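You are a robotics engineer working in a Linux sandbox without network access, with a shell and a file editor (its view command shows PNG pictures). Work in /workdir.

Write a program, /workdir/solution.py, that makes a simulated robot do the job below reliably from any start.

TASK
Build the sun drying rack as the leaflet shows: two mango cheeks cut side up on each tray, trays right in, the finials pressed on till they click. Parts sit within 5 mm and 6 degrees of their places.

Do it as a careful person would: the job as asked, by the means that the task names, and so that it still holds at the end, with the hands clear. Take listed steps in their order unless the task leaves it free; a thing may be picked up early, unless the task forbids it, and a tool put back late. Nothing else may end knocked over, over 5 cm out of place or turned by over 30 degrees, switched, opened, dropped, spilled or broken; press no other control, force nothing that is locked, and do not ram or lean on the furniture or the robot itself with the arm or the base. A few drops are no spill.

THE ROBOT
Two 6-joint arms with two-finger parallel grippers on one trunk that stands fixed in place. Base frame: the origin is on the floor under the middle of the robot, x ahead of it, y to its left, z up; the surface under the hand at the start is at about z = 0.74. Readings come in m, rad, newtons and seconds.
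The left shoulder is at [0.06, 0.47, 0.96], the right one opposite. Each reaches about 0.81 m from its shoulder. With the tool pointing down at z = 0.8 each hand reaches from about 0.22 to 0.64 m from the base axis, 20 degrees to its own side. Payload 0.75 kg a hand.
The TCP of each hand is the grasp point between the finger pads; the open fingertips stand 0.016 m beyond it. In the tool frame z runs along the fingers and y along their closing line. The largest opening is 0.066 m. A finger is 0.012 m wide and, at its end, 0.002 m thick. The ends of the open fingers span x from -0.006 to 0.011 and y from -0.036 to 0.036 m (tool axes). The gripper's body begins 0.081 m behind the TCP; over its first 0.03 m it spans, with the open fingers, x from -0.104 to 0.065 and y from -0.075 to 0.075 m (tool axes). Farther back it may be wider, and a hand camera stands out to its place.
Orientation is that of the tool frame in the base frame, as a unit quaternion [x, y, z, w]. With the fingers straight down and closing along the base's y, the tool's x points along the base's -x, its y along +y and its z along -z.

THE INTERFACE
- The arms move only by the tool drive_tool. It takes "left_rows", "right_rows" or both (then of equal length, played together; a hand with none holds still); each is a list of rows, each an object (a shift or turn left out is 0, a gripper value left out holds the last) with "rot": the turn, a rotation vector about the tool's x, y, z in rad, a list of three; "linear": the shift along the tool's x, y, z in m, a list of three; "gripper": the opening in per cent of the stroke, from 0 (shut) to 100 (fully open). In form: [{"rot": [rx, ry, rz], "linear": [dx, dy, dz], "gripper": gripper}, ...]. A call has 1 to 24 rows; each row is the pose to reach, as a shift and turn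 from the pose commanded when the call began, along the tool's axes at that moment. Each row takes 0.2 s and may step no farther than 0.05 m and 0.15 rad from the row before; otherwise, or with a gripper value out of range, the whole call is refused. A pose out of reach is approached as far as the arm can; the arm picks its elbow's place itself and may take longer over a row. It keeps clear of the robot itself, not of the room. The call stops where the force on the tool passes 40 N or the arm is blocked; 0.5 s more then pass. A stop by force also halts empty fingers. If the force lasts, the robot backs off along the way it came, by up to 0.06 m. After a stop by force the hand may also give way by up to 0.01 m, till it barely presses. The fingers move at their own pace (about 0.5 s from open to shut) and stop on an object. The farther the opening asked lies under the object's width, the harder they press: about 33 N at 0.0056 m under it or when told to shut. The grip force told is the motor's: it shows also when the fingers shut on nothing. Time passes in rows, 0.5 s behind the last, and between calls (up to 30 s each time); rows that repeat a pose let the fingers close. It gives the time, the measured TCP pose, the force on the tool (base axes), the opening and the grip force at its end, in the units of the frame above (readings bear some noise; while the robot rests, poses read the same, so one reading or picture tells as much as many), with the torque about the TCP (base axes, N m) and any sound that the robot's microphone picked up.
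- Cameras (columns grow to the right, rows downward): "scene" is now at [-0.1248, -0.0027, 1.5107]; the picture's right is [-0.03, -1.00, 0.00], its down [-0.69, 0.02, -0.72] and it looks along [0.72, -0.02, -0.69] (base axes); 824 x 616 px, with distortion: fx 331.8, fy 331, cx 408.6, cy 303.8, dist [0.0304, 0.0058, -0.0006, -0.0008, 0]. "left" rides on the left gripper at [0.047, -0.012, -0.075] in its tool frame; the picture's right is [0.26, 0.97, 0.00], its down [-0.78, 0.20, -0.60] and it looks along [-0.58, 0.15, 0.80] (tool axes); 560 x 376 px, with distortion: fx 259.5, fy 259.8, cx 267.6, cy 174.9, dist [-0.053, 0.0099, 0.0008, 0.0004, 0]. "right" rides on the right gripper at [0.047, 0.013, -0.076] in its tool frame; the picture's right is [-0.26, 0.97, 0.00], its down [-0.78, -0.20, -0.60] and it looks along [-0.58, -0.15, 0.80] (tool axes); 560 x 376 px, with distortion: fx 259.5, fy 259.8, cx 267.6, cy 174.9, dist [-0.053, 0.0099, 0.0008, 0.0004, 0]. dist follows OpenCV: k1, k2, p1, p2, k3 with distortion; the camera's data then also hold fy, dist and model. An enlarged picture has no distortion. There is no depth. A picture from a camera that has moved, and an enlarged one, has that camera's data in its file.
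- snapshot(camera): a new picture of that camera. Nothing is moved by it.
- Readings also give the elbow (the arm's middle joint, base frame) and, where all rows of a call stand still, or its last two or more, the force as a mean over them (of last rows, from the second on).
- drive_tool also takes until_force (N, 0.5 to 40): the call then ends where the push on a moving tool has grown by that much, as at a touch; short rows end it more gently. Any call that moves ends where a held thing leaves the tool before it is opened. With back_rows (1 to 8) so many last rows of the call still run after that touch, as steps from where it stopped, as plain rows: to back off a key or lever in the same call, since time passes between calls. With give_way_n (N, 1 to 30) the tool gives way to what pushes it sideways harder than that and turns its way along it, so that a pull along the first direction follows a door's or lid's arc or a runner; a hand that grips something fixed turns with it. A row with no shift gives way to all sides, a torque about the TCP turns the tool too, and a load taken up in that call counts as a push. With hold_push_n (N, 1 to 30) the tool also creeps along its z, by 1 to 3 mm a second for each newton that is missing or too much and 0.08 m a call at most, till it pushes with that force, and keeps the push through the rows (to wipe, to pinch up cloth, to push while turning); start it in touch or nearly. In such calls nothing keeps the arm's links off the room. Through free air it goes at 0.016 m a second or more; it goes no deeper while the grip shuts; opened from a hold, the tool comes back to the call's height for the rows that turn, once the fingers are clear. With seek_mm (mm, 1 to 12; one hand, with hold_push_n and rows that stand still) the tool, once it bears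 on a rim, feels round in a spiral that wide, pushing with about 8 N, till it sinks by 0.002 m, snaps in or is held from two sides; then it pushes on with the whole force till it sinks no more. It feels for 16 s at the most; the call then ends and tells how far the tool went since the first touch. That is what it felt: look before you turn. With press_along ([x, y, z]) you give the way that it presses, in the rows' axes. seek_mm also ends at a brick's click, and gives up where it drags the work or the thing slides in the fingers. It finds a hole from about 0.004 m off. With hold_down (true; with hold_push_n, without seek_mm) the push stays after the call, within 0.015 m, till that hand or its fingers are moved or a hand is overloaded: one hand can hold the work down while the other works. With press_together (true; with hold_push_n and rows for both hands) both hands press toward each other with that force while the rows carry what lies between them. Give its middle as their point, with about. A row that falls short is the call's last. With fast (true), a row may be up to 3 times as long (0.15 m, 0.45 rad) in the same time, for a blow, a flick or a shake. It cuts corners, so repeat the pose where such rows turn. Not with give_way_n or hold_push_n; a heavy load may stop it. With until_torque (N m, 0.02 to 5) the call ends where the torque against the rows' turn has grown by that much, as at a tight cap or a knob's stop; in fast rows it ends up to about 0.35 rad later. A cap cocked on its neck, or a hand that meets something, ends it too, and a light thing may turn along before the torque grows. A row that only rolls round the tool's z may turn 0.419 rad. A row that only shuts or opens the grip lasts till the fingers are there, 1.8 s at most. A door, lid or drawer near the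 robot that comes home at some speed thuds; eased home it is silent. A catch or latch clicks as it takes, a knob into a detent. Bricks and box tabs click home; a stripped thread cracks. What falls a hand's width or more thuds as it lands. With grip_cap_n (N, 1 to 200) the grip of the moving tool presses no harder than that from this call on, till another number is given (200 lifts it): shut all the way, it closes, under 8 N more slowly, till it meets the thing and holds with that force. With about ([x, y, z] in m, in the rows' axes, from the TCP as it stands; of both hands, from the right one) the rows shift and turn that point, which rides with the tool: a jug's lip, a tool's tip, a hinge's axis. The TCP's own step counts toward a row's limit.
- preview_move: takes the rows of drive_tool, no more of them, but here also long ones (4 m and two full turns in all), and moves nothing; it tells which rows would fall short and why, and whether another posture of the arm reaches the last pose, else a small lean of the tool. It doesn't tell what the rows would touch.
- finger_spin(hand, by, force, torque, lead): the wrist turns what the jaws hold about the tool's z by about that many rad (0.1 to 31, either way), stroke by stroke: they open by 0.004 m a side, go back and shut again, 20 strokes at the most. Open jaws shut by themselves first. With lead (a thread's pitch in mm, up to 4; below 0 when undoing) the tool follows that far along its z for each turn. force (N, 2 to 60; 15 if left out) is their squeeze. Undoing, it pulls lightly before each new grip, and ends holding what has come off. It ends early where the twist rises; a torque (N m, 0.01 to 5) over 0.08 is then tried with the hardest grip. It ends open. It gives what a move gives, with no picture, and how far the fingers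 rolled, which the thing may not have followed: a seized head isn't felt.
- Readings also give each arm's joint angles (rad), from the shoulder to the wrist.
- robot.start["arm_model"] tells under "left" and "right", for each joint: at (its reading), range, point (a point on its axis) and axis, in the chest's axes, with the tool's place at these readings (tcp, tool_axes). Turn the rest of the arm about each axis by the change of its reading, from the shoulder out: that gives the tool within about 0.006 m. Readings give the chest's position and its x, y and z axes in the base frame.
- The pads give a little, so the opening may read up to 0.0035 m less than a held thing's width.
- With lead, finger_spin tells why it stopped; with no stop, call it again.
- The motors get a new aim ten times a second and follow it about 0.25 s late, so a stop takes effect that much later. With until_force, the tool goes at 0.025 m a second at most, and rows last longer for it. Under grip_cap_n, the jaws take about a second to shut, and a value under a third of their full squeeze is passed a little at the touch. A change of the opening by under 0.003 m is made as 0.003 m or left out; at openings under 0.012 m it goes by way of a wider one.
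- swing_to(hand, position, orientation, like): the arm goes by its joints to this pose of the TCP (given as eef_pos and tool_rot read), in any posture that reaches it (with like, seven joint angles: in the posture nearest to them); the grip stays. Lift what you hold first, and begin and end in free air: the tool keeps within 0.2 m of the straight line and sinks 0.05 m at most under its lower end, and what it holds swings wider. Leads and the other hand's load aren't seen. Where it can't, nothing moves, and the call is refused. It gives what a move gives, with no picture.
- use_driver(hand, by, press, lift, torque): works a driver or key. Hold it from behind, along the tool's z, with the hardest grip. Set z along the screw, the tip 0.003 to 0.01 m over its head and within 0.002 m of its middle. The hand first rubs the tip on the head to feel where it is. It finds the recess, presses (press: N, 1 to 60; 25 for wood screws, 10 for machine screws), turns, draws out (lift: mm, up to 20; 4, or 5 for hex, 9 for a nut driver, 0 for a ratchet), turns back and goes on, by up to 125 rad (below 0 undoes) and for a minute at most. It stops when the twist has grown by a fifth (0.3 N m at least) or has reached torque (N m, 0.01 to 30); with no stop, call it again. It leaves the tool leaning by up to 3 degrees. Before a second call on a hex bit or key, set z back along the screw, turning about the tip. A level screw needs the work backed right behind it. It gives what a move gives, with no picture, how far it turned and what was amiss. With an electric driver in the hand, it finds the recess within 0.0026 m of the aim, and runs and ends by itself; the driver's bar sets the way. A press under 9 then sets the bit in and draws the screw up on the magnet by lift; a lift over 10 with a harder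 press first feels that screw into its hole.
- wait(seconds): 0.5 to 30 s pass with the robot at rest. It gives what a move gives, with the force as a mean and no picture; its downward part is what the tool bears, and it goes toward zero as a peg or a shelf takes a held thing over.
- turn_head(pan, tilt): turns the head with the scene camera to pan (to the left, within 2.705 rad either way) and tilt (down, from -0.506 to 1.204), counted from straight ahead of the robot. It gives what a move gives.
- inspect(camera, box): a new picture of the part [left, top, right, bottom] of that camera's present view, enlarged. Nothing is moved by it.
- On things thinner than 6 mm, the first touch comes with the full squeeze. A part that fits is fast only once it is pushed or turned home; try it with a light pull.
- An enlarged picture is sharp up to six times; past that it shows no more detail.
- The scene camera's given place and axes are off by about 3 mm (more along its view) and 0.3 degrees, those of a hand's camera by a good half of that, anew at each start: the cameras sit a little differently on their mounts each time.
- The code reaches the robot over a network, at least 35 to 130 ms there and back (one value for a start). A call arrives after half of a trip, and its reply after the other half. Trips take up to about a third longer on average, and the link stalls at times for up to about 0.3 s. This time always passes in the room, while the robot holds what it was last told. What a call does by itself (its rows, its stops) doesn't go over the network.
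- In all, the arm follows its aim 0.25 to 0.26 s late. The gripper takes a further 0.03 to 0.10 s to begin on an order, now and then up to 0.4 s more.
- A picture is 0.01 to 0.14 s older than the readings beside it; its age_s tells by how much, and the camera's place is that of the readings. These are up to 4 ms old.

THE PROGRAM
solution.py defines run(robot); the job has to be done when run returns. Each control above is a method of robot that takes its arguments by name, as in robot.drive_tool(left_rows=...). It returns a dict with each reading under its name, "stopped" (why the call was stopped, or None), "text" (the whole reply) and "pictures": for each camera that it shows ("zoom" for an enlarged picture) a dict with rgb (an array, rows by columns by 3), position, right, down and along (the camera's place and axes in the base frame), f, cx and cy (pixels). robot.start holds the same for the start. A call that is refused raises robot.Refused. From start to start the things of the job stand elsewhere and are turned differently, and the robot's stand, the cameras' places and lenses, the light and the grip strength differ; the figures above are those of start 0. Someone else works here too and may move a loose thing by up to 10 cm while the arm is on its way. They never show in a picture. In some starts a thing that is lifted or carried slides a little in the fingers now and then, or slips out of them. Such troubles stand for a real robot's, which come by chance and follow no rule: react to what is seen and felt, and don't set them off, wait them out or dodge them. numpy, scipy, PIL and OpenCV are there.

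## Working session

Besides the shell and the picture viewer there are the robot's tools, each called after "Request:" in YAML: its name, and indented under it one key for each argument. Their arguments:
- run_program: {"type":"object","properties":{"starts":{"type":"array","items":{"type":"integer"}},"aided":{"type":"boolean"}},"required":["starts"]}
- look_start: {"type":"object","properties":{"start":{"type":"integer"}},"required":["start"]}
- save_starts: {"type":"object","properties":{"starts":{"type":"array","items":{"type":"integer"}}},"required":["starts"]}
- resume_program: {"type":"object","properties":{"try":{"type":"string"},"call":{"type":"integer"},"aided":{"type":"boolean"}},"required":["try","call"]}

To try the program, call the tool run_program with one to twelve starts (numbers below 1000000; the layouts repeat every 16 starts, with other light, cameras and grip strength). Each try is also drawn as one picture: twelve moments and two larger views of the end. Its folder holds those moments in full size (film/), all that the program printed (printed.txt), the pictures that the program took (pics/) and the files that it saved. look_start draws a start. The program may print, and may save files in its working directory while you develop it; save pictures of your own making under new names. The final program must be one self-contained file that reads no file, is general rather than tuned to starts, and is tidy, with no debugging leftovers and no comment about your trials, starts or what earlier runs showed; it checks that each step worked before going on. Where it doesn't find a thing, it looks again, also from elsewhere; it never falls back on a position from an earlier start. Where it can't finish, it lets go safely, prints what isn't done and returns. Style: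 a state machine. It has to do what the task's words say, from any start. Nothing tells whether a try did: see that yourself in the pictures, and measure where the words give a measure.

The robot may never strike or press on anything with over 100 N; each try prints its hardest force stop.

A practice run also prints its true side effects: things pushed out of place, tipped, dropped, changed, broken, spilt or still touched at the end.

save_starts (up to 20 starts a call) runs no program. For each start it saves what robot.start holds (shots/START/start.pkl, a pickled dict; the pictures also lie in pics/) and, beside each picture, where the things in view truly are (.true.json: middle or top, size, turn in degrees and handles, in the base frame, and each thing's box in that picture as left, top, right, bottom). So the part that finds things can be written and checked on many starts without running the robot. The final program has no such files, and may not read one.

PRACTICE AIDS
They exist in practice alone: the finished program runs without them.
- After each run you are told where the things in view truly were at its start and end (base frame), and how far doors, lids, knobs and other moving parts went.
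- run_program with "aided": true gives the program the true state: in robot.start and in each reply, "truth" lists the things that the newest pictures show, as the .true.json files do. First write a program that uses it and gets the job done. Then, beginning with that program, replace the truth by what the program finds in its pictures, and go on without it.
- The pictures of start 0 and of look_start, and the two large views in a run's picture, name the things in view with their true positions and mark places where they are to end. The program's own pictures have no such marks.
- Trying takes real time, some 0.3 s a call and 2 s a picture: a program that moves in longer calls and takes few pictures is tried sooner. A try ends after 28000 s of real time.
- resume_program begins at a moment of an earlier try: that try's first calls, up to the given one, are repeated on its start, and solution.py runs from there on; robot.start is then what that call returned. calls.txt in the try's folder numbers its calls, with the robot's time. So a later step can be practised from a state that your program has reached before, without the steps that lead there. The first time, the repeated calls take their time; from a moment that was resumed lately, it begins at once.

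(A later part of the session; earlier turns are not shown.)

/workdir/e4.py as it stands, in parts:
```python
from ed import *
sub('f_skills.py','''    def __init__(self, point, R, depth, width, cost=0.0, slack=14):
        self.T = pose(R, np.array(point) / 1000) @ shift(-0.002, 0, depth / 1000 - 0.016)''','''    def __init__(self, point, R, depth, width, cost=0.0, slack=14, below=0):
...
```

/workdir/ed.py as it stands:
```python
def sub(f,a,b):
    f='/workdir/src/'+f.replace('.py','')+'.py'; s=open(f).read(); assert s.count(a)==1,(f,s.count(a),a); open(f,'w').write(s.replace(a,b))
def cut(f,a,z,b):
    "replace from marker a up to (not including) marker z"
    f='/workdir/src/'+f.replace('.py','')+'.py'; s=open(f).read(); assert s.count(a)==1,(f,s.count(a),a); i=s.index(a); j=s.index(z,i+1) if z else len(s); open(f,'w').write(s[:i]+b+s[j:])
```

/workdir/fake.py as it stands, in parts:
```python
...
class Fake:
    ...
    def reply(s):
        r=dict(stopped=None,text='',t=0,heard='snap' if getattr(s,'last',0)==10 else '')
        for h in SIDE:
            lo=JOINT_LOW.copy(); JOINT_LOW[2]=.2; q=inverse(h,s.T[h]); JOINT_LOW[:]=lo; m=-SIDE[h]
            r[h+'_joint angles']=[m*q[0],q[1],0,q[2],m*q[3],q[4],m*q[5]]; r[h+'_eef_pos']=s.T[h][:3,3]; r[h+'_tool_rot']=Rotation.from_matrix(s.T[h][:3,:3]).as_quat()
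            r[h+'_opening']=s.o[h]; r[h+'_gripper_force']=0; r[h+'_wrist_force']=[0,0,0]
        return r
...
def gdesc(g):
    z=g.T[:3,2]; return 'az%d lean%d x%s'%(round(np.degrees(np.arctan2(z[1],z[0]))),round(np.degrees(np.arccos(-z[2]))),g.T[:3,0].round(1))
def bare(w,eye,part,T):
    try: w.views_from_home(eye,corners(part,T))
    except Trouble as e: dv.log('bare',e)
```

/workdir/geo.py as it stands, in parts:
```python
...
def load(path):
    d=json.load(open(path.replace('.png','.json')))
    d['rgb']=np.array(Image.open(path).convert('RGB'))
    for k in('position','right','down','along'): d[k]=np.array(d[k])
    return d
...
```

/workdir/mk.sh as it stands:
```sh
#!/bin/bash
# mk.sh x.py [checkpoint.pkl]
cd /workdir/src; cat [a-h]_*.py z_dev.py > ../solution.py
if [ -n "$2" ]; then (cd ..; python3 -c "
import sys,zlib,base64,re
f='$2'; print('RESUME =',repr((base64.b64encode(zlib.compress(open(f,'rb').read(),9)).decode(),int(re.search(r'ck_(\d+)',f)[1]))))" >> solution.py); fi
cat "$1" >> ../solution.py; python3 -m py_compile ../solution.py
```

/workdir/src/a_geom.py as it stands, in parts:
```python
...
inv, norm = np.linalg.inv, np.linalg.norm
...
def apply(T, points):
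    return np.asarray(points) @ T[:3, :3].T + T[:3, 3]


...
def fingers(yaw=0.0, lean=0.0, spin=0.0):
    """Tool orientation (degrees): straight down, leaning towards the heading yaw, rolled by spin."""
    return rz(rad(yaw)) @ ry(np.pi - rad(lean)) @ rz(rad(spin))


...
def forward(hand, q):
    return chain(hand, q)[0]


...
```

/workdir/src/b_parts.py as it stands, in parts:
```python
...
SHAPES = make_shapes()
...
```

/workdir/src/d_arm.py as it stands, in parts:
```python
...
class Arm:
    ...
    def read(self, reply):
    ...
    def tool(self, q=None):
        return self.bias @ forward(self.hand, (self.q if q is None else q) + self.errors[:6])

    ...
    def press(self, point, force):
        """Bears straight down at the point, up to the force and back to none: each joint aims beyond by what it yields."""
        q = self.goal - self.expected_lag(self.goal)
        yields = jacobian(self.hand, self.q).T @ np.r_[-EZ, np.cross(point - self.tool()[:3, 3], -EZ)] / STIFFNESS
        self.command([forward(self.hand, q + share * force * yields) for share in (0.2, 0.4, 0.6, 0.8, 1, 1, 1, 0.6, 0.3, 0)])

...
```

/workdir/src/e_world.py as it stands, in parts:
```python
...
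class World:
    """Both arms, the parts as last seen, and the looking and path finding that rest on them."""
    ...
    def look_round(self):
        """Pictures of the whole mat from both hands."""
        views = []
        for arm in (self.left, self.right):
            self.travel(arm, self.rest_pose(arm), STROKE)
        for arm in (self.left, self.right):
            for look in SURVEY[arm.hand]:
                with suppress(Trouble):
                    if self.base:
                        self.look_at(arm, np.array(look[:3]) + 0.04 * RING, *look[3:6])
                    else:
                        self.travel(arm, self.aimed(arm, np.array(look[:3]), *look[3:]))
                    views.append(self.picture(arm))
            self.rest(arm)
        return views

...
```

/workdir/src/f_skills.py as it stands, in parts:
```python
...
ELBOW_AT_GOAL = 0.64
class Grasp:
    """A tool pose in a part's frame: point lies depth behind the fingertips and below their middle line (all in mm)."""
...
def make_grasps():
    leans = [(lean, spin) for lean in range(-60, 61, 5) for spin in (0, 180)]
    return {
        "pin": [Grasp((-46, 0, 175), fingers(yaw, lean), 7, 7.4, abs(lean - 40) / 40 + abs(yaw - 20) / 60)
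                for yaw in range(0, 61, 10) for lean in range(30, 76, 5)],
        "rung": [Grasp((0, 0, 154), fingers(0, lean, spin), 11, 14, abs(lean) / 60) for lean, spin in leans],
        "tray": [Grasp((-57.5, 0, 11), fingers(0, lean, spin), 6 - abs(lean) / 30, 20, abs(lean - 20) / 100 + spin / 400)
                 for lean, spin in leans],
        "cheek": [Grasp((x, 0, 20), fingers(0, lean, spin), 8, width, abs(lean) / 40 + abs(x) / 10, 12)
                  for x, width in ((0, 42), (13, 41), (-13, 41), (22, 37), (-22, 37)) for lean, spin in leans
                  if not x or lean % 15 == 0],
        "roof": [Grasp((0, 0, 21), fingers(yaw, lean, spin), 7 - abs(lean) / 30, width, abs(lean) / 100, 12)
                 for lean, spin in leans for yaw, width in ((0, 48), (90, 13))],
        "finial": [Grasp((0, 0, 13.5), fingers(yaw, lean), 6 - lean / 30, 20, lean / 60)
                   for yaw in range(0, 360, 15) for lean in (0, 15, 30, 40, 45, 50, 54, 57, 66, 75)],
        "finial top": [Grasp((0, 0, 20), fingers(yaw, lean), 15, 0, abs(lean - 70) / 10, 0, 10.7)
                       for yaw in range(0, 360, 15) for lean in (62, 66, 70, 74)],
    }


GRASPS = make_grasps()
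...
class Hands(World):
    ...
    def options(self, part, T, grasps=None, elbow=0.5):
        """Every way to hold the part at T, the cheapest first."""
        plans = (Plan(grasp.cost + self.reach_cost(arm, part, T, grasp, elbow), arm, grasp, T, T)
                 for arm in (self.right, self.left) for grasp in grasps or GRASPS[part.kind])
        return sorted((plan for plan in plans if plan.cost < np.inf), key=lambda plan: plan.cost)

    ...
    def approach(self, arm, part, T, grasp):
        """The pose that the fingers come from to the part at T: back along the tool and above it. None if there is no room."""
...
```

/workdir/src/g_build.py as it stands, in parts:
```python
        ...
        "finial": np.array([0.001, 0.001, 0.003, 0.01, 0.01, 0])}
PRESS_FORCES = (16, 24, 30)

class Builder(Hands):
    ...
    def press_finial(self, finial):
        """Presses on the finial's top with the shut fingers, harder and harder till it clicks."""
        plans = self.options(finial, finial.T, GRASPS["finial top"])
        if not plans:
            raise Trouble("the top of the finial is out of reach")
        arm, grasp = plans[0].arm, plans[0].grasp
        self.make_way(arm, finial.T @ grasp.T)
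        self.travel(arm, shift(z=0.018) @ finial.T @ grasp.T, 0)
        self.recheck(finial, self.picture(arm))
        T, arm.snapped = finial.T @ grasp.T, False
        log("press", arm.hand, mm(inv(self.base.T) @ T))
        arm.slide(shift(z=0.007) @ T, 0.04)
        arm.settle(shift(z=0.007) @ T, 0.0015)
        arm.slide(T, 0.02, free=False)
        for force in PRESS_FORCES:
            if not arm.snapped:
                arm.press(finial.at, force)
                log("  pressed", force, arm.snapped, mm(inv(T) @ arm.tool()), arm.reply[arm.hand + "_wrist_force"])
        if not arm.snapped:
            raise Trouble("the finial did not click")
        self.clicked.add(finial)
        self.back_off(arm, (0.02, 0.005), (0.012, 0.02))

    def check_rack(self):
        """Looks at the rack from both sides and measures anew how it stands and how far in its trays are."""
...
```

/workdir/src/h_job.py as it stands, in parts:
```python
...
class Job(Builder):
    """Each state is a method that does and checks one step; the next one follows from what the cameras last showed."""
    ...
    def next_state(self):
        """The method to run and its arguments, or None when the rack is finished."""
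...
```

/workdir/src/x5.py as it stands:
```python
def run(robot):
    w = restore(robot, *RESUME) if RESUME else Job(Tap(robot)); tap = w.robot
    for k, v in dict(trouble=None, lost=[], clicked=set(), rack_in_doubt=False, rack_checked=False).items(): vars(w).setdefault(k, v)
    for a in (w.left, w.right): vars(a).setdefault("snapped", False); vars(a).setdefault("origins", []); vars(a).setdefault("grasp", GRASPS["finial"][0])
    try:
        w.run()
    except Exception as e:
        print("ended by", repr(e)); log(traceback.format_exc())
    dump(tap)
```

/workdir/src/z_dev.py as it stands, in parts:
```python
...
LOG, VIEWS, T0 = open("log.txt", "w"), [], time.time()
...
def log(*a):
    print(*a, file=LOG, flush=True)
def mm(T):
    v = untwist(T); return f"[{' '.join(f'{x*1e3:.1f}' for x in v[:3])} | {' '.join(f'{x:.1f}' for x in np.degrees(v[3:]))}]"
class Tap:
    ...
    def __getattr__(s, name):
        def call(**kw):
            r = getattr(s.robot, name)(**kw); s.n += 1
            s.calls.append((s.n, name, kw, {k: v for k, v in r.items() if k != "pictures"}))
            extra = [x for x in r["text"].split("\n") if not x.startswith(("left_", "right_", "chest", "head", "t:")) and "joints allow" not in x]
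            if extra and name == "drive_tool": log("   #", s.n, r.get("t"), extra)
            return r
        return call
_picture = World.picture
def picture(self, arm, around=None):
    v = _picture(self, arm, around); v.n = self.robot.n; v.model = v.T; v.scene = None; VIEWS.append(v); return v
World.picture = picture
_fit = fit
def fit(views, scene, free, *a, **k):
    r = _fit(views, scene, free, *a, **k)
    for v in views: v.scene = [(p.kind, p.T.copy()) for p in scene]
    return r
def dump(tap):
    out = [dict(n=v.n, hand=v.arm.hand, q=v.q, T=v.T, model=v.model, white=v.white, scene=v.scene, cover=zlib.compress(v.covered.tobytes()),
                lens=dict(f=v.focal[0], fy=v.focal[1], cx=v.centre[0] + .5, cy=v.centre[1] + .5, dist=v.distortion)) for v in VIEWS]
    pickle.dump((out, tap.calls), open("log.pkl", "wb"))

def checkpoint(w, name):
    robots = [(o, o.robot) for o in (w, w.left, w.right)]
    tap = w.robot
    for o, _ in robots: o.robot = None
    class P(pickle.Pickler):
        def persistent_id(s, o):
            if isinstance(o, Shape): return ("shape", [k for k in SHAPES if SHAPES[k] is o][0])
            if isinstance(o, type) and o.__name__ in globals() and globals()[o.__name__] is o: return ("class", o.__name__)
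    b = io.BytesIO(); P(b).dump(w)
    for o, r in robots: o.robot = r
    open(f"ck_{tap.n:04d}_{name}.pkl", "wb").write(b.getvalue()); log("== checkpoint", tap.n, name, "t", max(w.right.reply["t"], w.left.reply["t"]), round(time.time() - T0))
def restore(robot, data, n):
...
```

```bash
cd /workdir && ls -d runs/028*; ls runs/028_start18 2>/dev/null | head; df -h /workdir | tail -1; du -sh runs; free -g | head -2; grep -v "^  bare\|fits" runs/028_start17/log.txt | cut -c1-190 | sed -n '/checkpoint 6[0-9]* set_finial/,$p' | grep -v "  rack\|checkpoint.*recover\|checkpoint.*check_rack" | head -75
```

```text
runs/028_start17
runs/028_start18
runs/028_start20
runs/028_start21
runs/028_start22
runs/028_start23
runs/028_start24
runs/028_start25
runs/028_start27
runs/028_start28
runs/028_start29
runs/028_start30
ck_0000_survey.pkl
ck_0041_stand_ladder.pkl
ck_0073_stand_ladder.pkl
ck_0117_move_aside.pkl
ck_0135_slide_in.pkl
ck_0175_draw_out.pkl
ck_0194_lay_cheek.pkl
ck_0209_lay_cheek.pkl
ck_0226_slide_in.pkl
ck_0264_slide_in.pkl
/dev/vda        252G  4.1G   78G   5% /
2.4G	runs
               total        used        free      shared  buff/cache   available
Mem:               3           0           3           0           0           3
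== checkpoint 624 set_finial t 1143.2 3205
pick finial left grasp [-2.9 5.0 23.5 | 71.6 124.0 -26.1]
  recheck 626 finial 25 1.0 [-0.1 -0.0 -0.0 | 0.0 -0.0 -0.1]
  at grasp [-1.4 0.5 0.5 | 0.2 -0.2 -0.0]
  closed 0.0189 25.9 [-2.5 0.5 1.1 | -0.1 -0.4 -0.0]
  measure 636 29 0.93 moved [1.2 -2.3 2.4 | -2.3 -0.6 -0.1] bias [2.1 0.1 1.2 | 0.1 -0.1 -0.2] base [0.1 1.5 0.0 | 0.0 -0.0 -0.3]
  measure 642 30 0.74 moved [-0.4 0.4 0.1 | 1.9 1.1 0.0] bias [2.4 -0.1 -0.4 | -0.3 0.1 -0.4]
  align [-1.1 1.1 -3.5 | 2.2 1.5 0.0] ['[-0.7 65.1 10.2 | -0.0 0.0 0.1]', '[-1.2 -65.4 10.6 | 0.4 0.6 179.9]']
  measure 646 26 0.71 moved [-0.4 -0.3 -0.2 | -1.9 -0.7 -0.0] bias [2.1 0.1 -0.7 | -0.3 -0.0 -0.2]
  align [-0.3 0.4 -1.0 | -2.1 -0.8 0.0] ['[-0.7 65.1 10.2 | -0.0 0.0 0.1]', '[-0.9 -65.4 10.6 | 0.4 -0.3 179.9]']
  measure 649 27 0.73 moved [-0.2 0.5 -0.5 | 1.2 0.7 0.0] bias [1.6 -0.2 -1.5 | -0.1 0.0 -0.3]
  entered [-0.3 0.6 -6.1 | 1.0 0.4 -0.0] [-14.4, 10.2, -2.9]
  confirm 653 finial 56 0.8 [-0.7 -0.5 1.3 | -2.1 0.1 -0.0]
== checkpoint 653 press_finial t 1181.3 3253
  recheck 656 finial 21 0.81 [-0.7 1.6 -0.0 | 0.0 0.0 -0.0]
press left [44.6 63.9 217.7 | 82.2 82.2 -60.0]
  pressed 16 False [0.5 0.2 1.5 | 0.0 -0.4 -0.7] [-7.5, 4.2, 4.2]
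  pressed 24 False [0.7 0.2 1.6 | -0.0 -0.3 -0.2] [-3.1, 1.4, 4.1]
   # 664 1203.6 ['heard: snap', 'stops so far: 1, the hardest at 40 N', 'stopped in row 8 (left hand): the force on the tool passed its limit at 40 N (the readings are from after the stop); 
TROUBLE 664 the left arm was stopped: stopped in row 8 (left hand): the force on the tool passed its limit at 40 N (the readings are from after the stop); the commanded pose is now the measu
   # 665 1205.3 ['stops so far: 1, the hardest at 40 N']
   # 666 1211.2 ['stops so far: 1, the hardest at 40 N']
   # 667 1212.3 ['stops so far: 1, the hardest at 40 N']
   # 669 1216.5 ['stops so far: 1, the hardest at 40 N']
   # 671 1219.7 ['stops so far: 1, the hardest at 40 N']
   # 672 1223.4 ['stops so far: 1, the hardest at 40 N']
   # 674 1227.0 ['stops so far: 1, the hardest at 40 N']
== checkpoint 675 press_finial t 1227.0 3309
   # 676 1233.8 ['stops so far: 1, the hardest at 40 N']
  recheck 677 finial 24 0.85 [-0.5 1.9 -0.0 | 0.0 -0.0 -0.0]
press left [45.5 65.0 215.9 | 82.3 82.4 -60.0]
   # 678 1235.6 ['stops so far: 1, the hardest at 40 N']
   # 679 1237.2 ['stops so far: 1, the hardest at 40 N']
   # 680 1239.9 ['stops so far: 1, the hardest at 40 N']
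  pressed 16 False [-0.0 0.2 0.3 | -0.0 -0.3 -0.5] [-4.9, 2.0, 4.5]
   # 681 1242.6 ['stops so far: 1, the hardest at 40 N']
  pressed 24 False [0.0 0.4 0.7 | -0.2 -0.3 -0.3] [3.0, -0.5, 5.5]
   # 682 1244.7 ['stops so far: 2, the hardest at 40 N', 'stopped in row 7 (left hand): the force on the tool passed its limit at 40 N (the readings are from after the stop); the commanded p
TROUBLE 682 the left arm was stopped: stopped in row 7 (left hand): the force on the tool passed its limit at 40 N (the readings are from after the stop); the commanded pose is now the measu
   # 683 1246.4 ['stops so far: 2, the hardest at 40 N']
   # 684 1248.6 ['stops so far: 2, the hardest at 40 N']
   # 685 1254.4 ['stops so far: 2, the hardest at 40 N']
   # 686 1255.5 ['stops so far: 2, the hardest at 40 N']
   # 688 1259.3 ['stops so far: 2, the hardest at 40 N']
   # 690 1261.8 ['stops so far: 2, the hardest at 40 N']
   # 691 1265.6 ['stops so far: 2, the hardest at 40 N']
   # 693 1270.4 ['stops so far: 2, the hardest at 40 N']
== checkpoint 694 press_finial t 1270.4 3358
   # 695 1277.0 ['stops so far: 2, the hardest at 40 N']
  recheck 696 finial 24 0.86 [-0.5 2.0 -0.0 | 0.0 -0.0 -0.0]
press left [45.5 64.8 216.0 | 82.5 82.6 -60.0]
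   # 697 1278.8 ['stops so far: 2, the hardest at 40 N']
   # 698 1279.8 ['stops so far: 2, the hardest at 40 N']
   # 699 1280.7 ['stops so far: 2, the hardest at 40 N']
   # 700 1281.6 ['stops so far: 2, the hardest at 40 N']
   # 701 1283.2 ['stops so far: 2, the hardest at 40 N']
   # 702 1285.9 ['stops so far: 2, the hardest at 40 N']
  pressed 16 False [0.6 -0.1 0.3 | -0.0 0.1 -0.1] [-9.6, 4.0, 3.3]
   # 703 1288.7 ['stops so far: 2, the hardest at 40 N']
  pressed 24 False [0.4 -0.4 0.4 | -0.1 -0.5 -0.0] [9.0, -3.8, 5.0]
   # 704 1291.6 ['stops so far: 2, the hardest at 40 N']
  pressed 30 False [0.7 -0.2 0.0 | -0.2 -0.0 -0.5] [-13.1, 6.3, 3.5]
TROUBLE 704 the finial did not click
   # 705 1293.5 ['stops so far: 2, the hardest at 40 N']
   # 706 1296.7 ['stops so far: 2, the hardest at 40 N']
   # 707 1302.5 ['stops so far: 2, the hardest at 40 N']
   # 708 1303.6 ['stops so far: 2, the hardest at 40 N']
   # 710 1308.5 ['stops so far: 2, the hardest at 40 N']
   # 712 1312.2 ['stops so far: 2, the hardest at 40 N']
   # 713 1316.1 ['stops so far: 2, the hardest at 40 N']
   # 715 1321.0 ['stops so far: 2, the hardest at 40 N']
== checkpoint 716 press_finial t 1321.0 3413
   # 717 1327.4 ['stops so far: 2, the hardest at 40 N']
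  recheck 718 finial 23 0.86 [-0.4 1.8 -0.0 | 0.0 -0.0 -0.0]
press left [45.8 64.3 215.9 | 82.7 82.9 -59.9]
```

```bash
cd /workdir && for s in 18 20 21 22 24 25 27 28; do echo "== $s: $(grep checkpoint runs/028_start$s/log.txt | tail -1)"; grep "TROUBLE" runs/028_start$s/log.txt | cut -c1-120; done; dmesg 2>/dev/null | grep -i "kill\|oom" | tail -3; cat runs/028_start18/printed.txt 2>/dev/null | tail -3; python3 -c "
import cv2,glob,collections
print(collections.Counter(cv2.imread(f).shape for f in glob.glob('runs/028_start23/pics/*.png')))"; for s in 17 23 29 30; do echo == $s; grep "^press \|pressed" runs/028_start$s/log.txt | head -22 | sed 's/|[^]]*\]/]/' | cut -c1-60 | awk '{printf "%s;", $0} END {print ""}' | sed 's/  pressed//g; s/press /\n/g'; done
```

```text
== 18: == checkpoint 487 slide_in t 879.8 2491
== 20: == checkpoint 420 lay_cheek t 722.8 1932
TROUBLE 145 the cheek is not where it was
TROUBLE 420 no way to bring the cheek to its place
TROUBLE 420 no way to bring the cheek to its place
== 21: == checkpoint 208 lay_cheek t 329.9 470
== 22: == checkpoint 464 slide_in t 817.4 2501
== 24: == checkpoint 213 lay_cheek t 326.5 451
== 25: == checkpoint 192 lay_cheek t 337.5 475
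TROUBLE 130 the fingers missed the tray
== 27: == checkpoint 354 slide_in t 541.9 1398
== 28: == checkpoint 209 slide_in t 343.6 473
Counter({(376, 560, 3): 149, (375, 560, 3): 110, (616, 824, 3): 1})
== 17

right [46.8 -62.7 217.2 ]; 16 True [1.5 -1.1 -0.1 ] [4.1, 0.7, 3.5];
left [44.6 63.9 217.7 ]; 16 False [0.5 0.2 1.5 ] [-7.5, 4.2, 4.2]; 24 False [0.7 0.2 1.6 ] [-3.1, 1.4, 4.1];
left [45.5 65.0 215.9 ]; 16 False [-0.0 0.2 0.3 ] [-4.9, 2.0, 4.5]; 24 False [0.0 0.4 0.7 ] [3.0, -0.5, 5.5];
left [45.5 64.8 216.0 ]; 16 False [0.6 -0.1 0.3 ] [-9.6, 4.0, 3.3]; 24 False [0.4 -0.4 0.4 ] [9.0, -3.8, 5.0]; 30 False [0.7 -0.2 0.0 ] [-13.1, 6.3, 3.5];
left [45.8 64.3 215.9 ]; 16 False [0.8 0.1 0.2 ] [-1.3, 0.3, 5.5]; 24 False [0.3 0.9 -0.2 ] [-7.8, 2.9, 3.3]; 30 False [0.4 0.9 -0.2 ] [2.7, -1.2, 4.4];
left [46.0 64.5 215.9 ]; 16 False [0.2 -0.8 -0.7 ] [-15.3, 6.2, 1.9]; 24 False [0.6 -0.7 -0.1 ] [9.3, -4.2, 4.7]; 30 False [0.4 -0.5 -0.5 ] [-3.7, 1.2, 1.9];
left [46.1 64.7 215.9 ]; 16 False [-0.4 0.2 0.7 ] [-15.3, 4.6, 3.3];
== 23

right [48.7 -60.9 217.5 ]; 16 False [1.4 0.9 0.5 ] [-0.6, -0.4, 0.8]; 24 True [2.5 1.1 0.4 ] [3.2, 1.0, 2.6];
left [46.6 63.3 217.5 ]; 16 False [-0.5 0.1 0.4 ] [-2.6, 0.9, 4.6]; 24 False [-0.3 0.1 0.3 ] [-7.7, 3.6, 5.1]; 30 True [0.5 -0.0 0.5 ] [-15.8, 6.7, 3.2];
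right [-43.9 -65.2 217.4 ]; 16 False [-0.7 -1.5 2.1 ] [1.6, 3.6, 5.2]; 24 True [0.6 -1.2 1.6 ] [-2.5, -4.8, 5.6];
right [-45.9 64.1 217.7 ]; 16 False [0.4 -2.3 1.5 ] [-3.2, -6.1, 4.9]; 24 False [-0.1 -2.4 1.6 ] [-2.6, -2.7, 5.5]; 30 False [-0.3 -2.0 1.6 ] [-1.9, -2.6, 4.6];
right [-45.0 65.1 218.1 ]; 16 True [1.8 0.5 0.8 ] [0.5, -0.6, 2.1];
== 29

right [48.8 -59.1 217.5 ]; 16 False [1.0 0.2 -0.3 ] [-6.2, -2.0, 4.1]; 24 True [1.6 -0.1 -0.4 ] [-0.7, 0.2, 1.8];
left [45.4 64.7 218.1 ]; 16 False [-1.6 1.5 -1.9 ] [-10.9, 5.9, 4.2]; 24 True [-1.2 1.2 -0.2 ] [-12.6, 7.6, 2.9];
right [-45.7 -63.9 217.2 ]; 16 True [0.6 0.9 0.4 ] [-2.3, 0.0, 3.2];
right [-41.6 65.9 218.1 ]; 16 False [0.2 0.1 3.5 ] [-1.9, -8.1, 3.6]; 24 True [1.5 -1.0 4.4 ] [-1.6, -4.6, 2.1];
== 30

right [47.3 -61.1 217.3 ]; 16 True [1.5 0.1 -0.2 ] [2.0, 2.0, 3.7];
left [46.1 64.0 217.8 ]; 16 False [-0.5 -0.6 0.8 ] [-7.4, 3.3, 2.4]; 24 True [1.0 -0.8 1.2 ] [2.3, -1.7, 5.2];
right [-41.5 -65.4 217.8 ]; 16 True [0.9 -1.0 0.7 ] [0.5, 0.2, 3.2];
right [-44.4 66.5 218.5 ]; 16 True [1.1 0.6 0.9 ] [-2.2, -8.9, 2.7];
```

```bash
cd /workdir && python3 - <<'EOF'
from ed import *
cut('z_dev','_picture = World.picture','def checkpoint(','''_picture = World.picture
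def picture(self, arm, around=None):
    v = _picture(self, arm, around)
    v.entry = dict(n=self.robot.n, hand=arm.hand, q=v.q, T=v.T, model=v.T, white=v.white, scene=None, cover=zlib.compress(v.covered.tobytes()),
                   lens=dict(f=v.focal[0], fy=v.focal[1], cx=v.centre[0] + .5, cy=v.centre[1] + .5, dist=v.distortion))
    VIEWS.append(v.entry); return v
World.picture = picture
_fit = fit
def fit(views, scene, free, *a, **k):
    r = _fit(views, scene, free, *a, **k)
    for v in views: v.entry.update(scene=[(p.kind, p.T.copy()) for p in scene], T=v.T, white=v.white)
    return r
def dump(tap):
    pickle.dump((VIEWS, tap.calls), open("log.pkl", "wb"))

''')
sub('z_dev','and "joints allow" not in x]','and "joints allow" not in x and "stops so far" not in x]')
sub('z_dev','''    open(f"ck_''','''    import resource; log("   rss", resource.getrusage(resource.RUSAGE_SELF).ru_maxrss // 1024) if name == "check_rack" else 0
    open(f"ck_''')
sub('g_build','''        for force in PRESS_FORCES:
            if not arm.snapped:
                arm.press(finial.at, force)
                log("  pressed", force, arm.snapped, mm(inv(T) @ arm.tool()), arm.reply[arm.hand + "_wrist_force"])
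        if not arm.snapped:
''','''        with suppress(Trouble):
            for force in PRESS_FORCES:
                if not arm.snapped:
                    arm.press(finial.at, force)
                    log("  pressed", force, arm.snapped, mm(inv(T) @ arm.tool()), arm.reply[arm.hand + "_wrist_force"])
        if not arm.snapped:
''')
EOF
cat > src/x9.py <<'EOF'
PRESS_FORCES = (8, 11, 14, 17, 20, 23, 26, 29)
if VARIANT == "tip":
    GRASPS["finial top"] = [Grasp((0, 0, 20), fingers(yaw, lean), 0, 0, abs(lean - 45) / 30, 0, 6) for yaw in range(0, 360, 15) for lean in (35, 45, 52, 58, 63)]
Job.check_rack = lambda self: None
Job.check_rack.__name__ = "check_rack"
EOF
cat > mk9.sh <<'EOF'
(echo "VARIANT = '$1'"; cat src/x9.py src/x5.py) > src/x9b.py; ./mk.sh x9b.py $2
EOF
bash mk9.sh tip runs/028_start17/ck_0653_press_finial.pkl; rm -rf runs/028_start{21,24,28}/pics
```

```text
(no output)
```

Request:
resume_program:
  try: "runs/028_start17"
  call: 653

```text
start 17: the program ran to its end; ended at 1300 s after 83 calls; force stops 0; side effects: none; picture: runs/029_start17/film.png
truly, at the start (base frame, m): ladder side middle [0.525, -0.157, 0.842], turned -90.0 degrees; ladder side middle [0.525, -0.222, 0.842], turned -90.0 degrees; cane tray middle [0.523, 0.168, 0.757], turned -90.0 degrees; mango cheek middle [0.322, -0.182, 0.759], turned 0.0 degrees; mango cheek middle [0.398, -0.073, 0.759], turned -43.0 degrees; cane tray middle [0.523, 0.333, 0.757], turned -90.0 degrees; mango cheek middle [0.322, -0.287, 0.759], turned 5.0 degrees; mango cheek middle [0.397, -0.287, 0.759], turned 0.0 degrees; cane tray middle [0.361, 0.333, 0.757], turned -90.0 degrees; mango cheek middle [0.322, -0.392, 0.759], turned 10.0 degrees; mango cheek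 middle [0.397, -0.392, 0.759], turned 5.0 degrees; net roof middle [0.559, -0.328, 0.763], turned 9.0 degrees; red finial middle [0.325, 0.208, 0.758], turned -90.0 degrees; red finial middle [0.385, 0.208, 0.758], turned -90.0 degrees; red finial middle [0.31, 0.17, 0.758], turned 127.0 degrees; red finial middle [0.367, 0.076, 0.758], turned -106.0 degrees
truly, at the end (base frame, m): ladder side middle [0.521, 0.043, 0.85], turned -90.0 degrees; ladder side middle [0.52, -0.077, 0.85], turned 90.0 degrees; cane tray middle [0.502, -0.016, 0.795], turned -90.0 degrees; mango cheek middle [0.518, -0.045, 0.801], turned 90.0 degrees; cane tray middle [0.503, -0.016, 0.887], turned -90.0 degrees; mango cheek middle [0.518, 0.011, 0.847], turned 90.0 degrees; cane tray middle [0.503, -0.017, 0.841], turned -90.0 degrees; mango cheek middle [0.519, 0.01, 0.893], turned 90.0 degrees; net roof middle [0.521, -0.016, 0.937], turned -90.0 degrees; red finial middle [0.567, 0.048, 0.942], turned -85.0 degrees; red finial middle [0.475, 0.048, 0.942], turned -90.0 degrees; red finial middle [0.474, -0.081, 0.942], turned 127.0 degrees; red finial middle [0.566, -0.082, 0.942], turned -113.0 degrees; rack work board middle [0.44, -0.017, 0.752], turned -90.0 degrees
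The rack is built.
```

```bash
cd /workdir; grep "^press \|pressed\|recheck.*finial\|entered\|rss" runs/029_start17/log.txt | cut -c1-100
```

```text
  recheck 656 finial 23 0.91 [0.0 -0.2 -0.0 | 0.0 0.0 -0.2]
press left [43.9 71.1 222.1 | 84.2 110.0 -37.4]
  pressed 8 True [0.7 -0.5 1.5 | 0.1 -0.4 -0.6] [-8.7, 4.0, 1.3]
  recheck 663 finial 31 0.9 [0.0 -0.1 -0.0 | -0.0 0.0 0.0]
  entered [0.2 1.7 -2.8 | -0.0 -0.3 0.1] [9.5, 6.9, -0.9]
  entered [-0.4 0.9 -3.7 | -0.2 -0.2 0.0] [10.7, 7.9, 0.6]
  recheck 690 finial 32 0.69 [0.1 0.0 -0.0 | -0.0 0.0 -0.0]
press right [-51.8 -67.2 222.1 | 2.2 134.8 5.3]
  pressed 8 False [-0.3 -0.7 0.6 | -0.1 -0.1 -0.2] [0.1, 0.1, 4.4]
  pressed 11 False [-0.3 -0.7 0.8 | -0.1 -0.1 -0.4] [-3.3, -4.1, 5.0]
  pressed 14 True [0.3 -0.4 1.3 | -0.1 -0.0 0.3] [-1.3, -2.0, 3.1]
  recheck 698 finial 23 1.0 [-0.6 -0.4 -0.0 | -0.0 -0.0 -0.1]
  entered [0.0 -1.1 -2.5 | -0.2 0.0 -0.2] [4.9, -4.0, 10.8]
  entered [0.2 -0.5 -9.3 | -0.0 0.1 -0.2] [3.5, -4.2, 5.0]
  recheck 731 finial 30 0.97 [0.7 0.7 -0.0 | -0.0 0.0 0.1]
press right [-50.8 62.2 222.0 | -35.2 131.1 14.6]
  pressed 8 True [-0.4 -2.2 1.5 | 0.2 0.0 -0.3] [-2.9, -4.6, 5.1]
   rss 117
```

```bash
cd /workdir && python3 - <<'EOF'
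from ed import *
sub('f_skills','''        "finial top": [Grasp((0, 0, 20), fingers(yaw, lean), 15, 0, abs(lean - 70) / 10, 0, 10.7)
                       for yaw in range(0, 360, 15) for lean in (62, 66, 70, 74)],
''','''        "finial top": [Grasp((0, 0, 20), fingers(yaw, lean), 0, 0, abs(lean - 45) / 30, 0, 6)
                       for yaw in range(0, 360, 15) for lean in (35, 45, 52, 58, 63, 68)],
''')
sub('g_build','PRESS_FORCES = (16, 24, 30)','PRESS_FORCES = (13, 19, 25, 30)')
sub('g_build',"Presses on the finial's top with the shut fingers,","Presses on the middle of the finial's top with the tip of the shut fingers,")
EOF
echo ---20; grep -B6 -A8 "TROUBLE 420" runs/028_start20/log.txt | cut -c1-140 | tail -30; echo ---25; grep -B8 -A12 "TROUBLE 130" runs/028_start25/log.txt | cut -c1-140; echo ---30; grep -B7 -A32 "TROUBLE 194" runs/028_start30/log.txt | cut -c1-170; cat t21.py fake.py
```

```text
---20
  measure 413 44 0.89 moved [0.1 1.3 -1.8 | -0.4 2.3 0.4] bias [-0.7 1.5 -0.1 | -0.1 0.4 0.1]
  recheck 413 tray 57 0.89 [-1.1 0.5 0.0 | 0.0 -0.0 -0.3]
  lowered [0.6 2.0 2.2 | 0.6 -0.3 0.1] [1.3, 1.3, 4.0]
  recheck 420 cheek 55 0.91 [0.4 -0.6 0.0 | 0.0 0.0 0.3]
  put [-0.3 1.8 0.0 | 0.0 0.0 0.2]
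== checkpoint 420 lay_cheek t 722.8 1881
TROUBLE 420 no way to bring the cheek to its place
== checkpoint 420 recover t 722.8 1907
== checkpoint 420 lay_cheek t 722.8 1907
TROUBLE 420 no way to bring the cheek to its place
== checkpoint 420 recover t 722.8 1932
== checkpoint 420 lay_cheek t 722.8 1932
---25
  recheck 122 cheek 55 0.95 [-0.6 -0.9 0.0 | 0.0 0.0 0.2]
  put [-0.7 -1.4 0.0 | 0.0 0.0 0.0]
== checkpoint 122 slide_in t 227.3 355
pick tray left grasp [-63.3 0.0 21.0 | 0.0 140.0 0.0]
   fits [(81, 0.35), (85, 0.54)]
  recheck 124 tray 85 0.54 [-14.0 10.1 0.0 | 0.0 -0.0 0.6]
  at grasp [-0.2 -1.2 -1.1 | 0.0 -0.2 0.1]
  closed 0.0029 25.4 [-1.2 -0.4 -0.5 | 0.0 -0.4 0.1]
TROUBLE 130 the fingers missed the tray
== checkpoint 130 recover t 238.5 370
== checkpoint 131 search t 240.4 373
  guess tray [510.7 177.0 748.5 | 0.2 0.1 0.5] 443 [0.98]
== checkpoint 142 slide_in t 265.0 389
pick tray left grasp [-63.3 0.0 21.0 | 0.0 140.0 0.0]
  recheck 145 tray 78 0.9 [-1.0 0.4 -0.0 | -0.0 0.0 0.2]
  at grasp [0.1 -0.6 -0.1 | 0.1 0.1 0.2]
  closed 0.019 26.4 [-0.2 -0.7 0.5 | 0.1 0.0 -0.2]
  measure 156 184 0.95 moved [1.1 -0.9 -2.5 | -0.4 3.2 0.4] bias [0.9 1.1 1.0 | -0.0 -0.1 0.2] base [-0.3 0.8 0.0 | 0.0 -0.0 -0.0]
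  measure 159 109 0.95 moved [-0.1 0.2 0.2 | 0.0 0.0 -0.0] bias [0.7 0.6 1.3 | 0.1 -0.1 0.1]
  align [0.7 0.3 0.0 | 0.1 -0.3 -0.1] ['[-0.3 65.2 10.4 | 0.3 0.0 -0.3]', '[-0.5 -64.9 10.5 | 0.3 0.3 -180.0]']
  measure 162 114 0.97 moved [0.1 0.1 0.0 | 0.1 -0.1 0.0] bias [0.6 0.4 1.1 | 0.0 -0.1 0.1]
---30
== checkpoint 184 draw_out t 270.7 397
  bare 186 3984 3984 0
pick tray right grasp [-59.3 0.0 21.7 | 0.0 160.0 0.0]
  recheck 188 tray 67 1.0 [0.0 0.0 0.0 | -0.0 -0.0 -0.0]
  at grasp [-0.1 -0.3 1.1 | 0.1 0.1 0.0]
  closed 0.0188 32.7 [-0.9 0.8 0.9 | -0.2 -0.1 -0.1]
   # 194 284.7 ['stopped in row 13 (right hand): the held thing left the tool; the commanded pose is now the measured one']
TROUBLE 194 the tray slipped out of the fingers
== checkpoint 194 recover t 284.7 413
== checkpoint 195 search t 286.3 414
  guess tray [435.7 -74.6 762.7 | 2.2 -10.6 -0.4] 371 [0.54]
== checkpoint 205 bring_tray t 303.3 428
pick tray right grasp [-59.3 0.0 21.7 | 0.0 160.0 0.0]
   fits [(66, 0.71), (66, 0.72)]
  recheck 207 tray 66 0.71 [3.3 0.8 -0.0 | -0.0 -0.0 1.1]
  at grasp [-0.4 1.1 -1.4 | -0.1 -0.3 0.1]
  closed 0.0192 32.5 [-0.7 1.4 -1.4 | -0.1 -0.4 0.2]
  bare 213 3984 2254 0
TROUBLE 215 no clear way for the right arm
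== checkpoint 215 recover t 322.8 1112
== checkpoint 216 put_back t 327.1 1122
  bare 218 4016 276 0
   fits [(25, 0.68), (22, 0.95)]
  measure 222 22 0.95 moved [-1.2 0.5 5.3 | 0.6 -5.8 0.1] bias [0.2 -0.3 -0.5 | 0.4 0.1 -0.1]
  lowered [-0.4 0.7 -0.2 | -0.0 0.2 0.1] [-4.0, -4.2, 3.5]
  recheck 228 tray 59 0.93 [0.2 0.4 0.0 | -0.0 -0.0 -0.1]
  put [-0.2 1.2 0.0 | -0.0 -0.0 0.0]
== checkpoint 228 bring_tray t 352.0 1147
pick tray right grasp [-58.3 0.0 21.7 | 0.0 165.0 0.0]
  recheck 230 tray 62 0.92 [0.0 -0.0 0.0 | -0.0 -0.0 -0.0]
  at grasp [-1.6 -0.0 -0.6 | 0.2 -0.1 -0.2]
  closed 0.0188 33.1 [-2.4 0.5 0.1 | 0.0 -0.4 0.0]
  bare 236 3984 449 0
  measure 239 22 0.97 moved [-0.4 0.6 0.6 | -0.2 -1.0 0.6] bias [-0.9 -0.1 0.1 | 0.0 -0.1 -0.0]
  lowered [0.7 -0.4 -0.9 | 0.0 0.2 -0.2] [-1.5, -4.2, 5.1]
  recheck 245 tray 59 0.93 [-0.1 -0.6 0.0 | -0.0 -0.0 -0.8]
  put [0.6 -0.9 0.0 | -0.0 -0.0 -1.0]
== checkpoint 245 lay_cheek t 380.4 1183
pick cheek right grasp [-2.0 -0.0 28.0 | 180.0 0.0 0.0]
  recheck 248 cheek 55 0.96 [-1.0 -0.4 0.0 | 0.0 0.0 -0.0]
exec(open('fake.py').read())
quiet('TROUBLE')
for st in map(int,sys.argv[1:]):
    w=world(st); t=time.time(); out=[]
    oc,orl=w.close_on,w.release
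    def close_on(arm,part,grasp): out.append(f' {part.kind[0]}{arm.hand[0].upper()}{arm.q[2]:.2f}'); oc(arm,part,grasp)
    def release(arm,T,*a): out.append(f'>{arm.q[2]:.2f}'); orl(arm,T,*a)
    w.close_on,w.release=close_on,release
    try: w.run()
    except Trouble as e: print(e)
    print(st,w.robot.n,round(time.time()-t),''.join(out))
from dv import *
import collections,traceback,dv
def quiet(*keep): dv.log=lambda *a:print("  ",*a) if a[0].startswith(keep) else None
class Fake:
    def __init__(s,st):
        s.start=pickle.load(open(f'/workdir/shots/{st%16}/start.pkl','rb')); s.T={h:tool_in(s.start,h) for h in SIDE}; s.o={h:.066 for h in SIDE}; s.width=0; s.n=0; s.rows=0; s.pics=0
    def reply(s):
        r=dict(stopped=None,text='',t=0,heard='snap' if getattr(s,'last',0)==10 else '')
        for h in SIDE:
            lo=JOINT_LOW.copy(); JOINT_LOW[2]=.2; q=inverse(h,s.T[h]); JOINT_LOW[:]=lo; m=-SIDE[h]
            r[h+'_joint angles']=[m*q[0],q[1],0,q[2],m*q[3],q[4],m*q[5]]; r[h+'_eef_pos']=s.T[h][:3,3]; r[h+'_tool_rot']=Rotation.from_matrix(s.T[h][:3,:3]).as_quat()
            r[h+'_opening']=s.o[h]; r[h+'_gripper_force']=0; r[h+'_wrist_force']=[0,0,0]
        return r
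    def drive_tool(s,**k):
        s.n+=1
        for h in SIDE:
            rows=k.get(h+'_rows')
            if rows:
                s.rows+=len(rows); s.last=len(rows); s.T[h]=s.T[h]@twist(rows[-1]['linear']+rows[-1]['rot'])
                g=rows[0].get('gripper')
                if g is not None: s.o[h]=g*STROKE/100 if g>0 else s.width
        return s.reply()
USUAL_LAG[:]=0
Arm.expected_lag=lambda s,q:0*q
def world(st):
    r=Fake(st); w=Job(r); w.parts=true_scene(st); w.base=w.parts[0]
    for a in(w.left,w.right): a.white=np.zeros(3); w.travel(a,w.rest_pose(a))
    def picture(arm,around=None): r.pics+=1; return None
    w.check_rack=w.__class__.check_rack=lambda *a:None; del w.check_rack; w.picture=picture; w.locate=lambda views,free=None:(100,.8); w.check_bare=lambda eye,part,T:bare(w,eye,part,T)
    old=w.close_on
    def close_on(arm,part,grasp): r.width=grasp.width-.001; old(arm,part,grasp)
    w.close_on=close_on
    return w
def gdesc(g):
    z=g.T[:3,2]; return 'az%d lean%d x%s'%(round(np.degrees(np.arctan2(z[1],z[0]))),round(np.degrees(np.arccos(-z[2]))),g.T[:3,0].round(1))
def bare(w,eye,part,T):
    try: w.views_from_home(eye,corners(part,T))
    except Trouble as e: dv.log('bare',e)
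```

```bash
cd /workdir && cat >> fake.py <<'EOF'
def from_ck(path):
    import io
    class U(pickle.Unpickler):
        def persistent_load(s,k): return SHAPES[k[1]] if k[0]=='shape' else globals()[k[1]]
    w=U(open(path,'rb')).load(); r=Fake(0)
    for o in (w,w.left,w.right): o.robot=r
    for a in (w.left,w.right): r.T[a.hand]=a.aim=forward(a.hand,a.q); a.goal=a.q; r.o[a.hand]=a.opening
    w.__class__.check_rack=lambda *a:None; w.picture=lambda *a:None; w.locate=lambda views,free=None:(100,.8); w.check_bare=lambda eye,part,T:bare(w,eye,part,T)
    old=w.close_on
    def close_on(arm,part,grasp): r.width=grasp.width-.001; old(arm,part,grasp)
    w.close_on=close_on
    return w
def topview(w,path='/workdir/pics/a.png',extra=()):
    im=np.full((620,1100,3),255,np.uint8); P=lambda p:np.c_[550-p[:,1]*1000,780-p[:,0]*1000].astype(int)
    for p in list(w.parts)+list(extra):
        for u in P(apply(p.T,p.shape.points)): cv2.circle(im,tuple(map(int,u)),1,(0,0,0) if p in w.parts else (0,0,255),-1)
    cv2.imwrite(path,im)
EOF
cat > t25.py <<'EOF'
exec(open('fake.py').read())
w=from_ck('runs/028_start20/ck_0420_lay_cheek.pkl')
for p in w.parts: print(p.kind,mm(p.T))
s=w.next_state(); c=s[3]; print(s[0].__name__,mm(c.T))
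print(len(w.options(c,c.T)), len(w.options(c,s[1].T@s[2],None,ELBOW_AT_GOAL)))
for p in w.options(c,c.T)[:10]: print(p.cost,p.arm.hand,gdesc(p.grasp),w.approach(p.arm,c,c.T,p.grasp) is not None)
topview(w)
EOF
python3 t25.py; grep "cheek\|TROUB" runs/028_start20/log.txt | grep "guess\|TROUB" | cut -c1-100
```

```text
ladder [518.7  -2.4 758.1   0.4   0.1  -0.3]
ladder [ 518.5 -133.1  758.1    0.1   -0.   179.7]
base [518.8 -68.3 748.    0.    0.   -0.5]
mat [518.6 -68.6 748.   -0.    0.   -0.4]
holder [ 521.8 -203.5  748.    -0.     0.    -0.3]
holder [ 521.4 -268.7  748.     0.     0.    -0.4]
roof [ 553.8 -389.8  748.     0.    -0.     8.6]
tray [350.9 -65.2 748.    0.   -0.   -1.1]
tray [501.3 -67.7 786.3  -0.   -0.1  -0.2]
tray [523.  282.3 748.   -0.   -0.   -0.4]
finial [406.6 184.  748.   -0.   -0.   -9.7]
finial [383.8  98.  748.   -0.   -0.   -1.3]
finial [367.3  30.1 748.   -0.   -0.  -36.1]
finial [308.1 133.6 748.    0.   -0.  -32.8]
cheek [516.9 -41.5 790.3  -0.   -0.1  -0.7]
cheek [367.9 -91.2 752.    0.    0.   -0.6]
cheek [ 310.1 -452.8  748.     0.     0.     9.5]
cheek [ 413.3 -438.   748.    -0.    -0.    86.3]
cheek [651.  144.9 755.7  -0.9  -4.7   9.6]
cheek [518.1 -94.5 790.3  -0.   -0.1  -1.4]
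lay_cheek [651.  144.9 755.7  -0.9  -4.7   9.6]
0 91
  guess cheek [398.3 -158.4 748.0 | 0.0 -0.0 -90.9] 257 [0.95]
  guess cheek [394.0 -337.3 748.0 | 0.0 -0.0 -91.4] 220 [0.96]
  guess cheek [318.9 -337.3 748.0 | 0.0 -0.0 -85.8] 141 [0.98]
  guess cheek [311.2 -453.9 748.0 | 0.0 0.0 8.9] 103 [0.96]
  guess cheek [414.7 -438.3 748.0 | -0.0 -0.0 86.9] 156 [0.93]
  guess cheek [651.0 144.9 755.7 | -0.9 -4.7 9.6] 199 [0.42]
TROUBLE 145 the cheek is not where it was
  guess cheek [413.0 -83.0 747.0 | -0.4 -0.9 89.4] 149 [0.99]
TROUBLE 420 no way to bring the cheek to its place
TROUBLE 420 no way to bring the cheek to its place
```

```bash
cd /workdir && head -32 runs/028_start20/log.txt | cut -c1-100; python3 -c "
import json
for t in json.load(open('shots/4/pics/000_scene.true.json'))['things']: print(t['name'],t['centre'],t['yaw'])" | grep cheek; ls runs/028_start20/pics | head -45 | tr '\n' ' '
```

```text
== checkpoint 0 survey t 0.0 0
  guess ladder [523.2 -202.3 750.0 | 0.0 0.0 179.9] 1238 [0.7  0.54]
  guess ladder [522.7 -268.1 750.0 | 0.0 -0.0 179.8] 765 [0.75 0.62]
  guess base [518.1 -67.1 748.0 | -0.0 0.0 -0.1] 843 [0.85]
  guess roof [555.3 -389.3 748.0 | 0.0 -0.0 8.9] 420 [0.94]
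  guess tray [358.7 283.9 748.0 | 0.0 0.0 -0.2] 374 [0.97]
  guess tray [520.6 117.8 748.0 | -0.0 0.0 -0.2] 698 [0.94]
  guess tray [520.8 282.9 748.0 | -0.0 0.0 -0.2] 633 [0.93]
  guess finial [404.9 184.5 748.0 | -0.0 -0.0 -13.2] 152 [0.99]
  guess finial [382.6 98.5 748.0 | -0.0 -0.0 -1.5] 154 [1.]
  guess finial [366.3 30.1 748.0 | -0.0 -0.0 -34.8] 116 [1.]
  guess cheek [398.3 -158.4 748.0 | 0.0 -0.0 -90.9] 257 [0.95]
  guess finial [306.6 134.0 748.0 | 0.0 -0.0 -37.8] 80 [0.92]
  guess cheek [394.0 -337.3 748.0 | 0.0 -0.0 -91.4] 220 [0.96]
  guess cheek [318.9 -337.3 748.0 | 0.0 -0.0 -85.8] 141 [0.98]
  guess cheek [311.2 -453.9 748.0 | 0.0 0.0 8.9] 103 [0.96]
  guess cheek [414.7 -438.3 748.0 | -0.0 -0.0 86.9] 156 [0.93]
== checkpoint 41 search t 67.3 157
  guess cheek [651.0 144.9 755.7 | -0.9 -4.7 9.6] 199 [0.42]
== checkpoint 81 stand_ladder t 142.0 212
pick ladder right grasp [-50.0 -1.5 183.2 | -24.4 138.2 8.9]
   fits [(73, 0.74), (71, 0.75)]
  recheck 83 ladder 73 0.74 [-0.1 -0.0 -0.0 | 0.0 -0.0 -0.2]
  at grasp [-0.9 -0.8 -0.6 | 0.2 -0.0 0.0]
  closed 0.0066 31.2 [-1.1 -0.6 -0.4 | 0.0 -0.0 0.1]
   fits [(617, 0.77), (617, 0.77)]
  measure 94 617 0.77 moved [1.8 4.5 1.4 | 0.8 0.0 0.5] bias [0.9 -0.5 0.9 | 0.0 0.1 -0.1] base [-0.
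   fits [(336, 0.77), (320, 0.78)]
  measure 99 336 0.77 moved [-0.4 0.4 -0.4 | 0.1 0.1 0.2] bias [0.3 -0.5 0.7 | -0.0 0.0 -0.1]
  align [-0.4 0.8 -0.8 | 0.0 0.0 0.1] []
   fits [(318, 0.79), (318, 0.79)]
  measure 102 318 0.79 moved [0.3 0.7 0.1 | 0.3 -0.1 0.2] bias [0.3 -0.5 0.2 | -0.2 -0.0 -0.0]
mango cheek [0.322, -0.232, 0.759] 0.0
mango cheek [0.401, -0.158, 0.759] 0.0
mango cheek [0.322, -0.337, 0.759] 5.0
mango cheek [0.397, -0.337, 0.759] 0.0
mango cheek [0.315, -0.453, 0.759] 100.0
mango cheek [0.418, -0.438, 0.759] 178.0
000_left.json 000_left.png 000_right.json 000_right.png 000_scene.json 000_scene.png 005_left.json 005_left.png 008_left.json 008_left.png 010_left.json 010_left.png 013_left.json 013_left.png 015_left.json 015_left.png 018_left.json 018_left.png 022_left.json 022_left.png 024_left.json 024_left.png 027_left.json 027_left.png 030_right.json 030_right.png 033_right.json 033_right.png 035_right.json 035_right.png 038_right.json 038_right.png 040_right.json 040_right.png 043_right.json 043_right.png 045_right.json 045_right.png 048_right.json 048_right.png 050_right.json 050_right.png 056_left.json 056_left.png 059_left.json 
```

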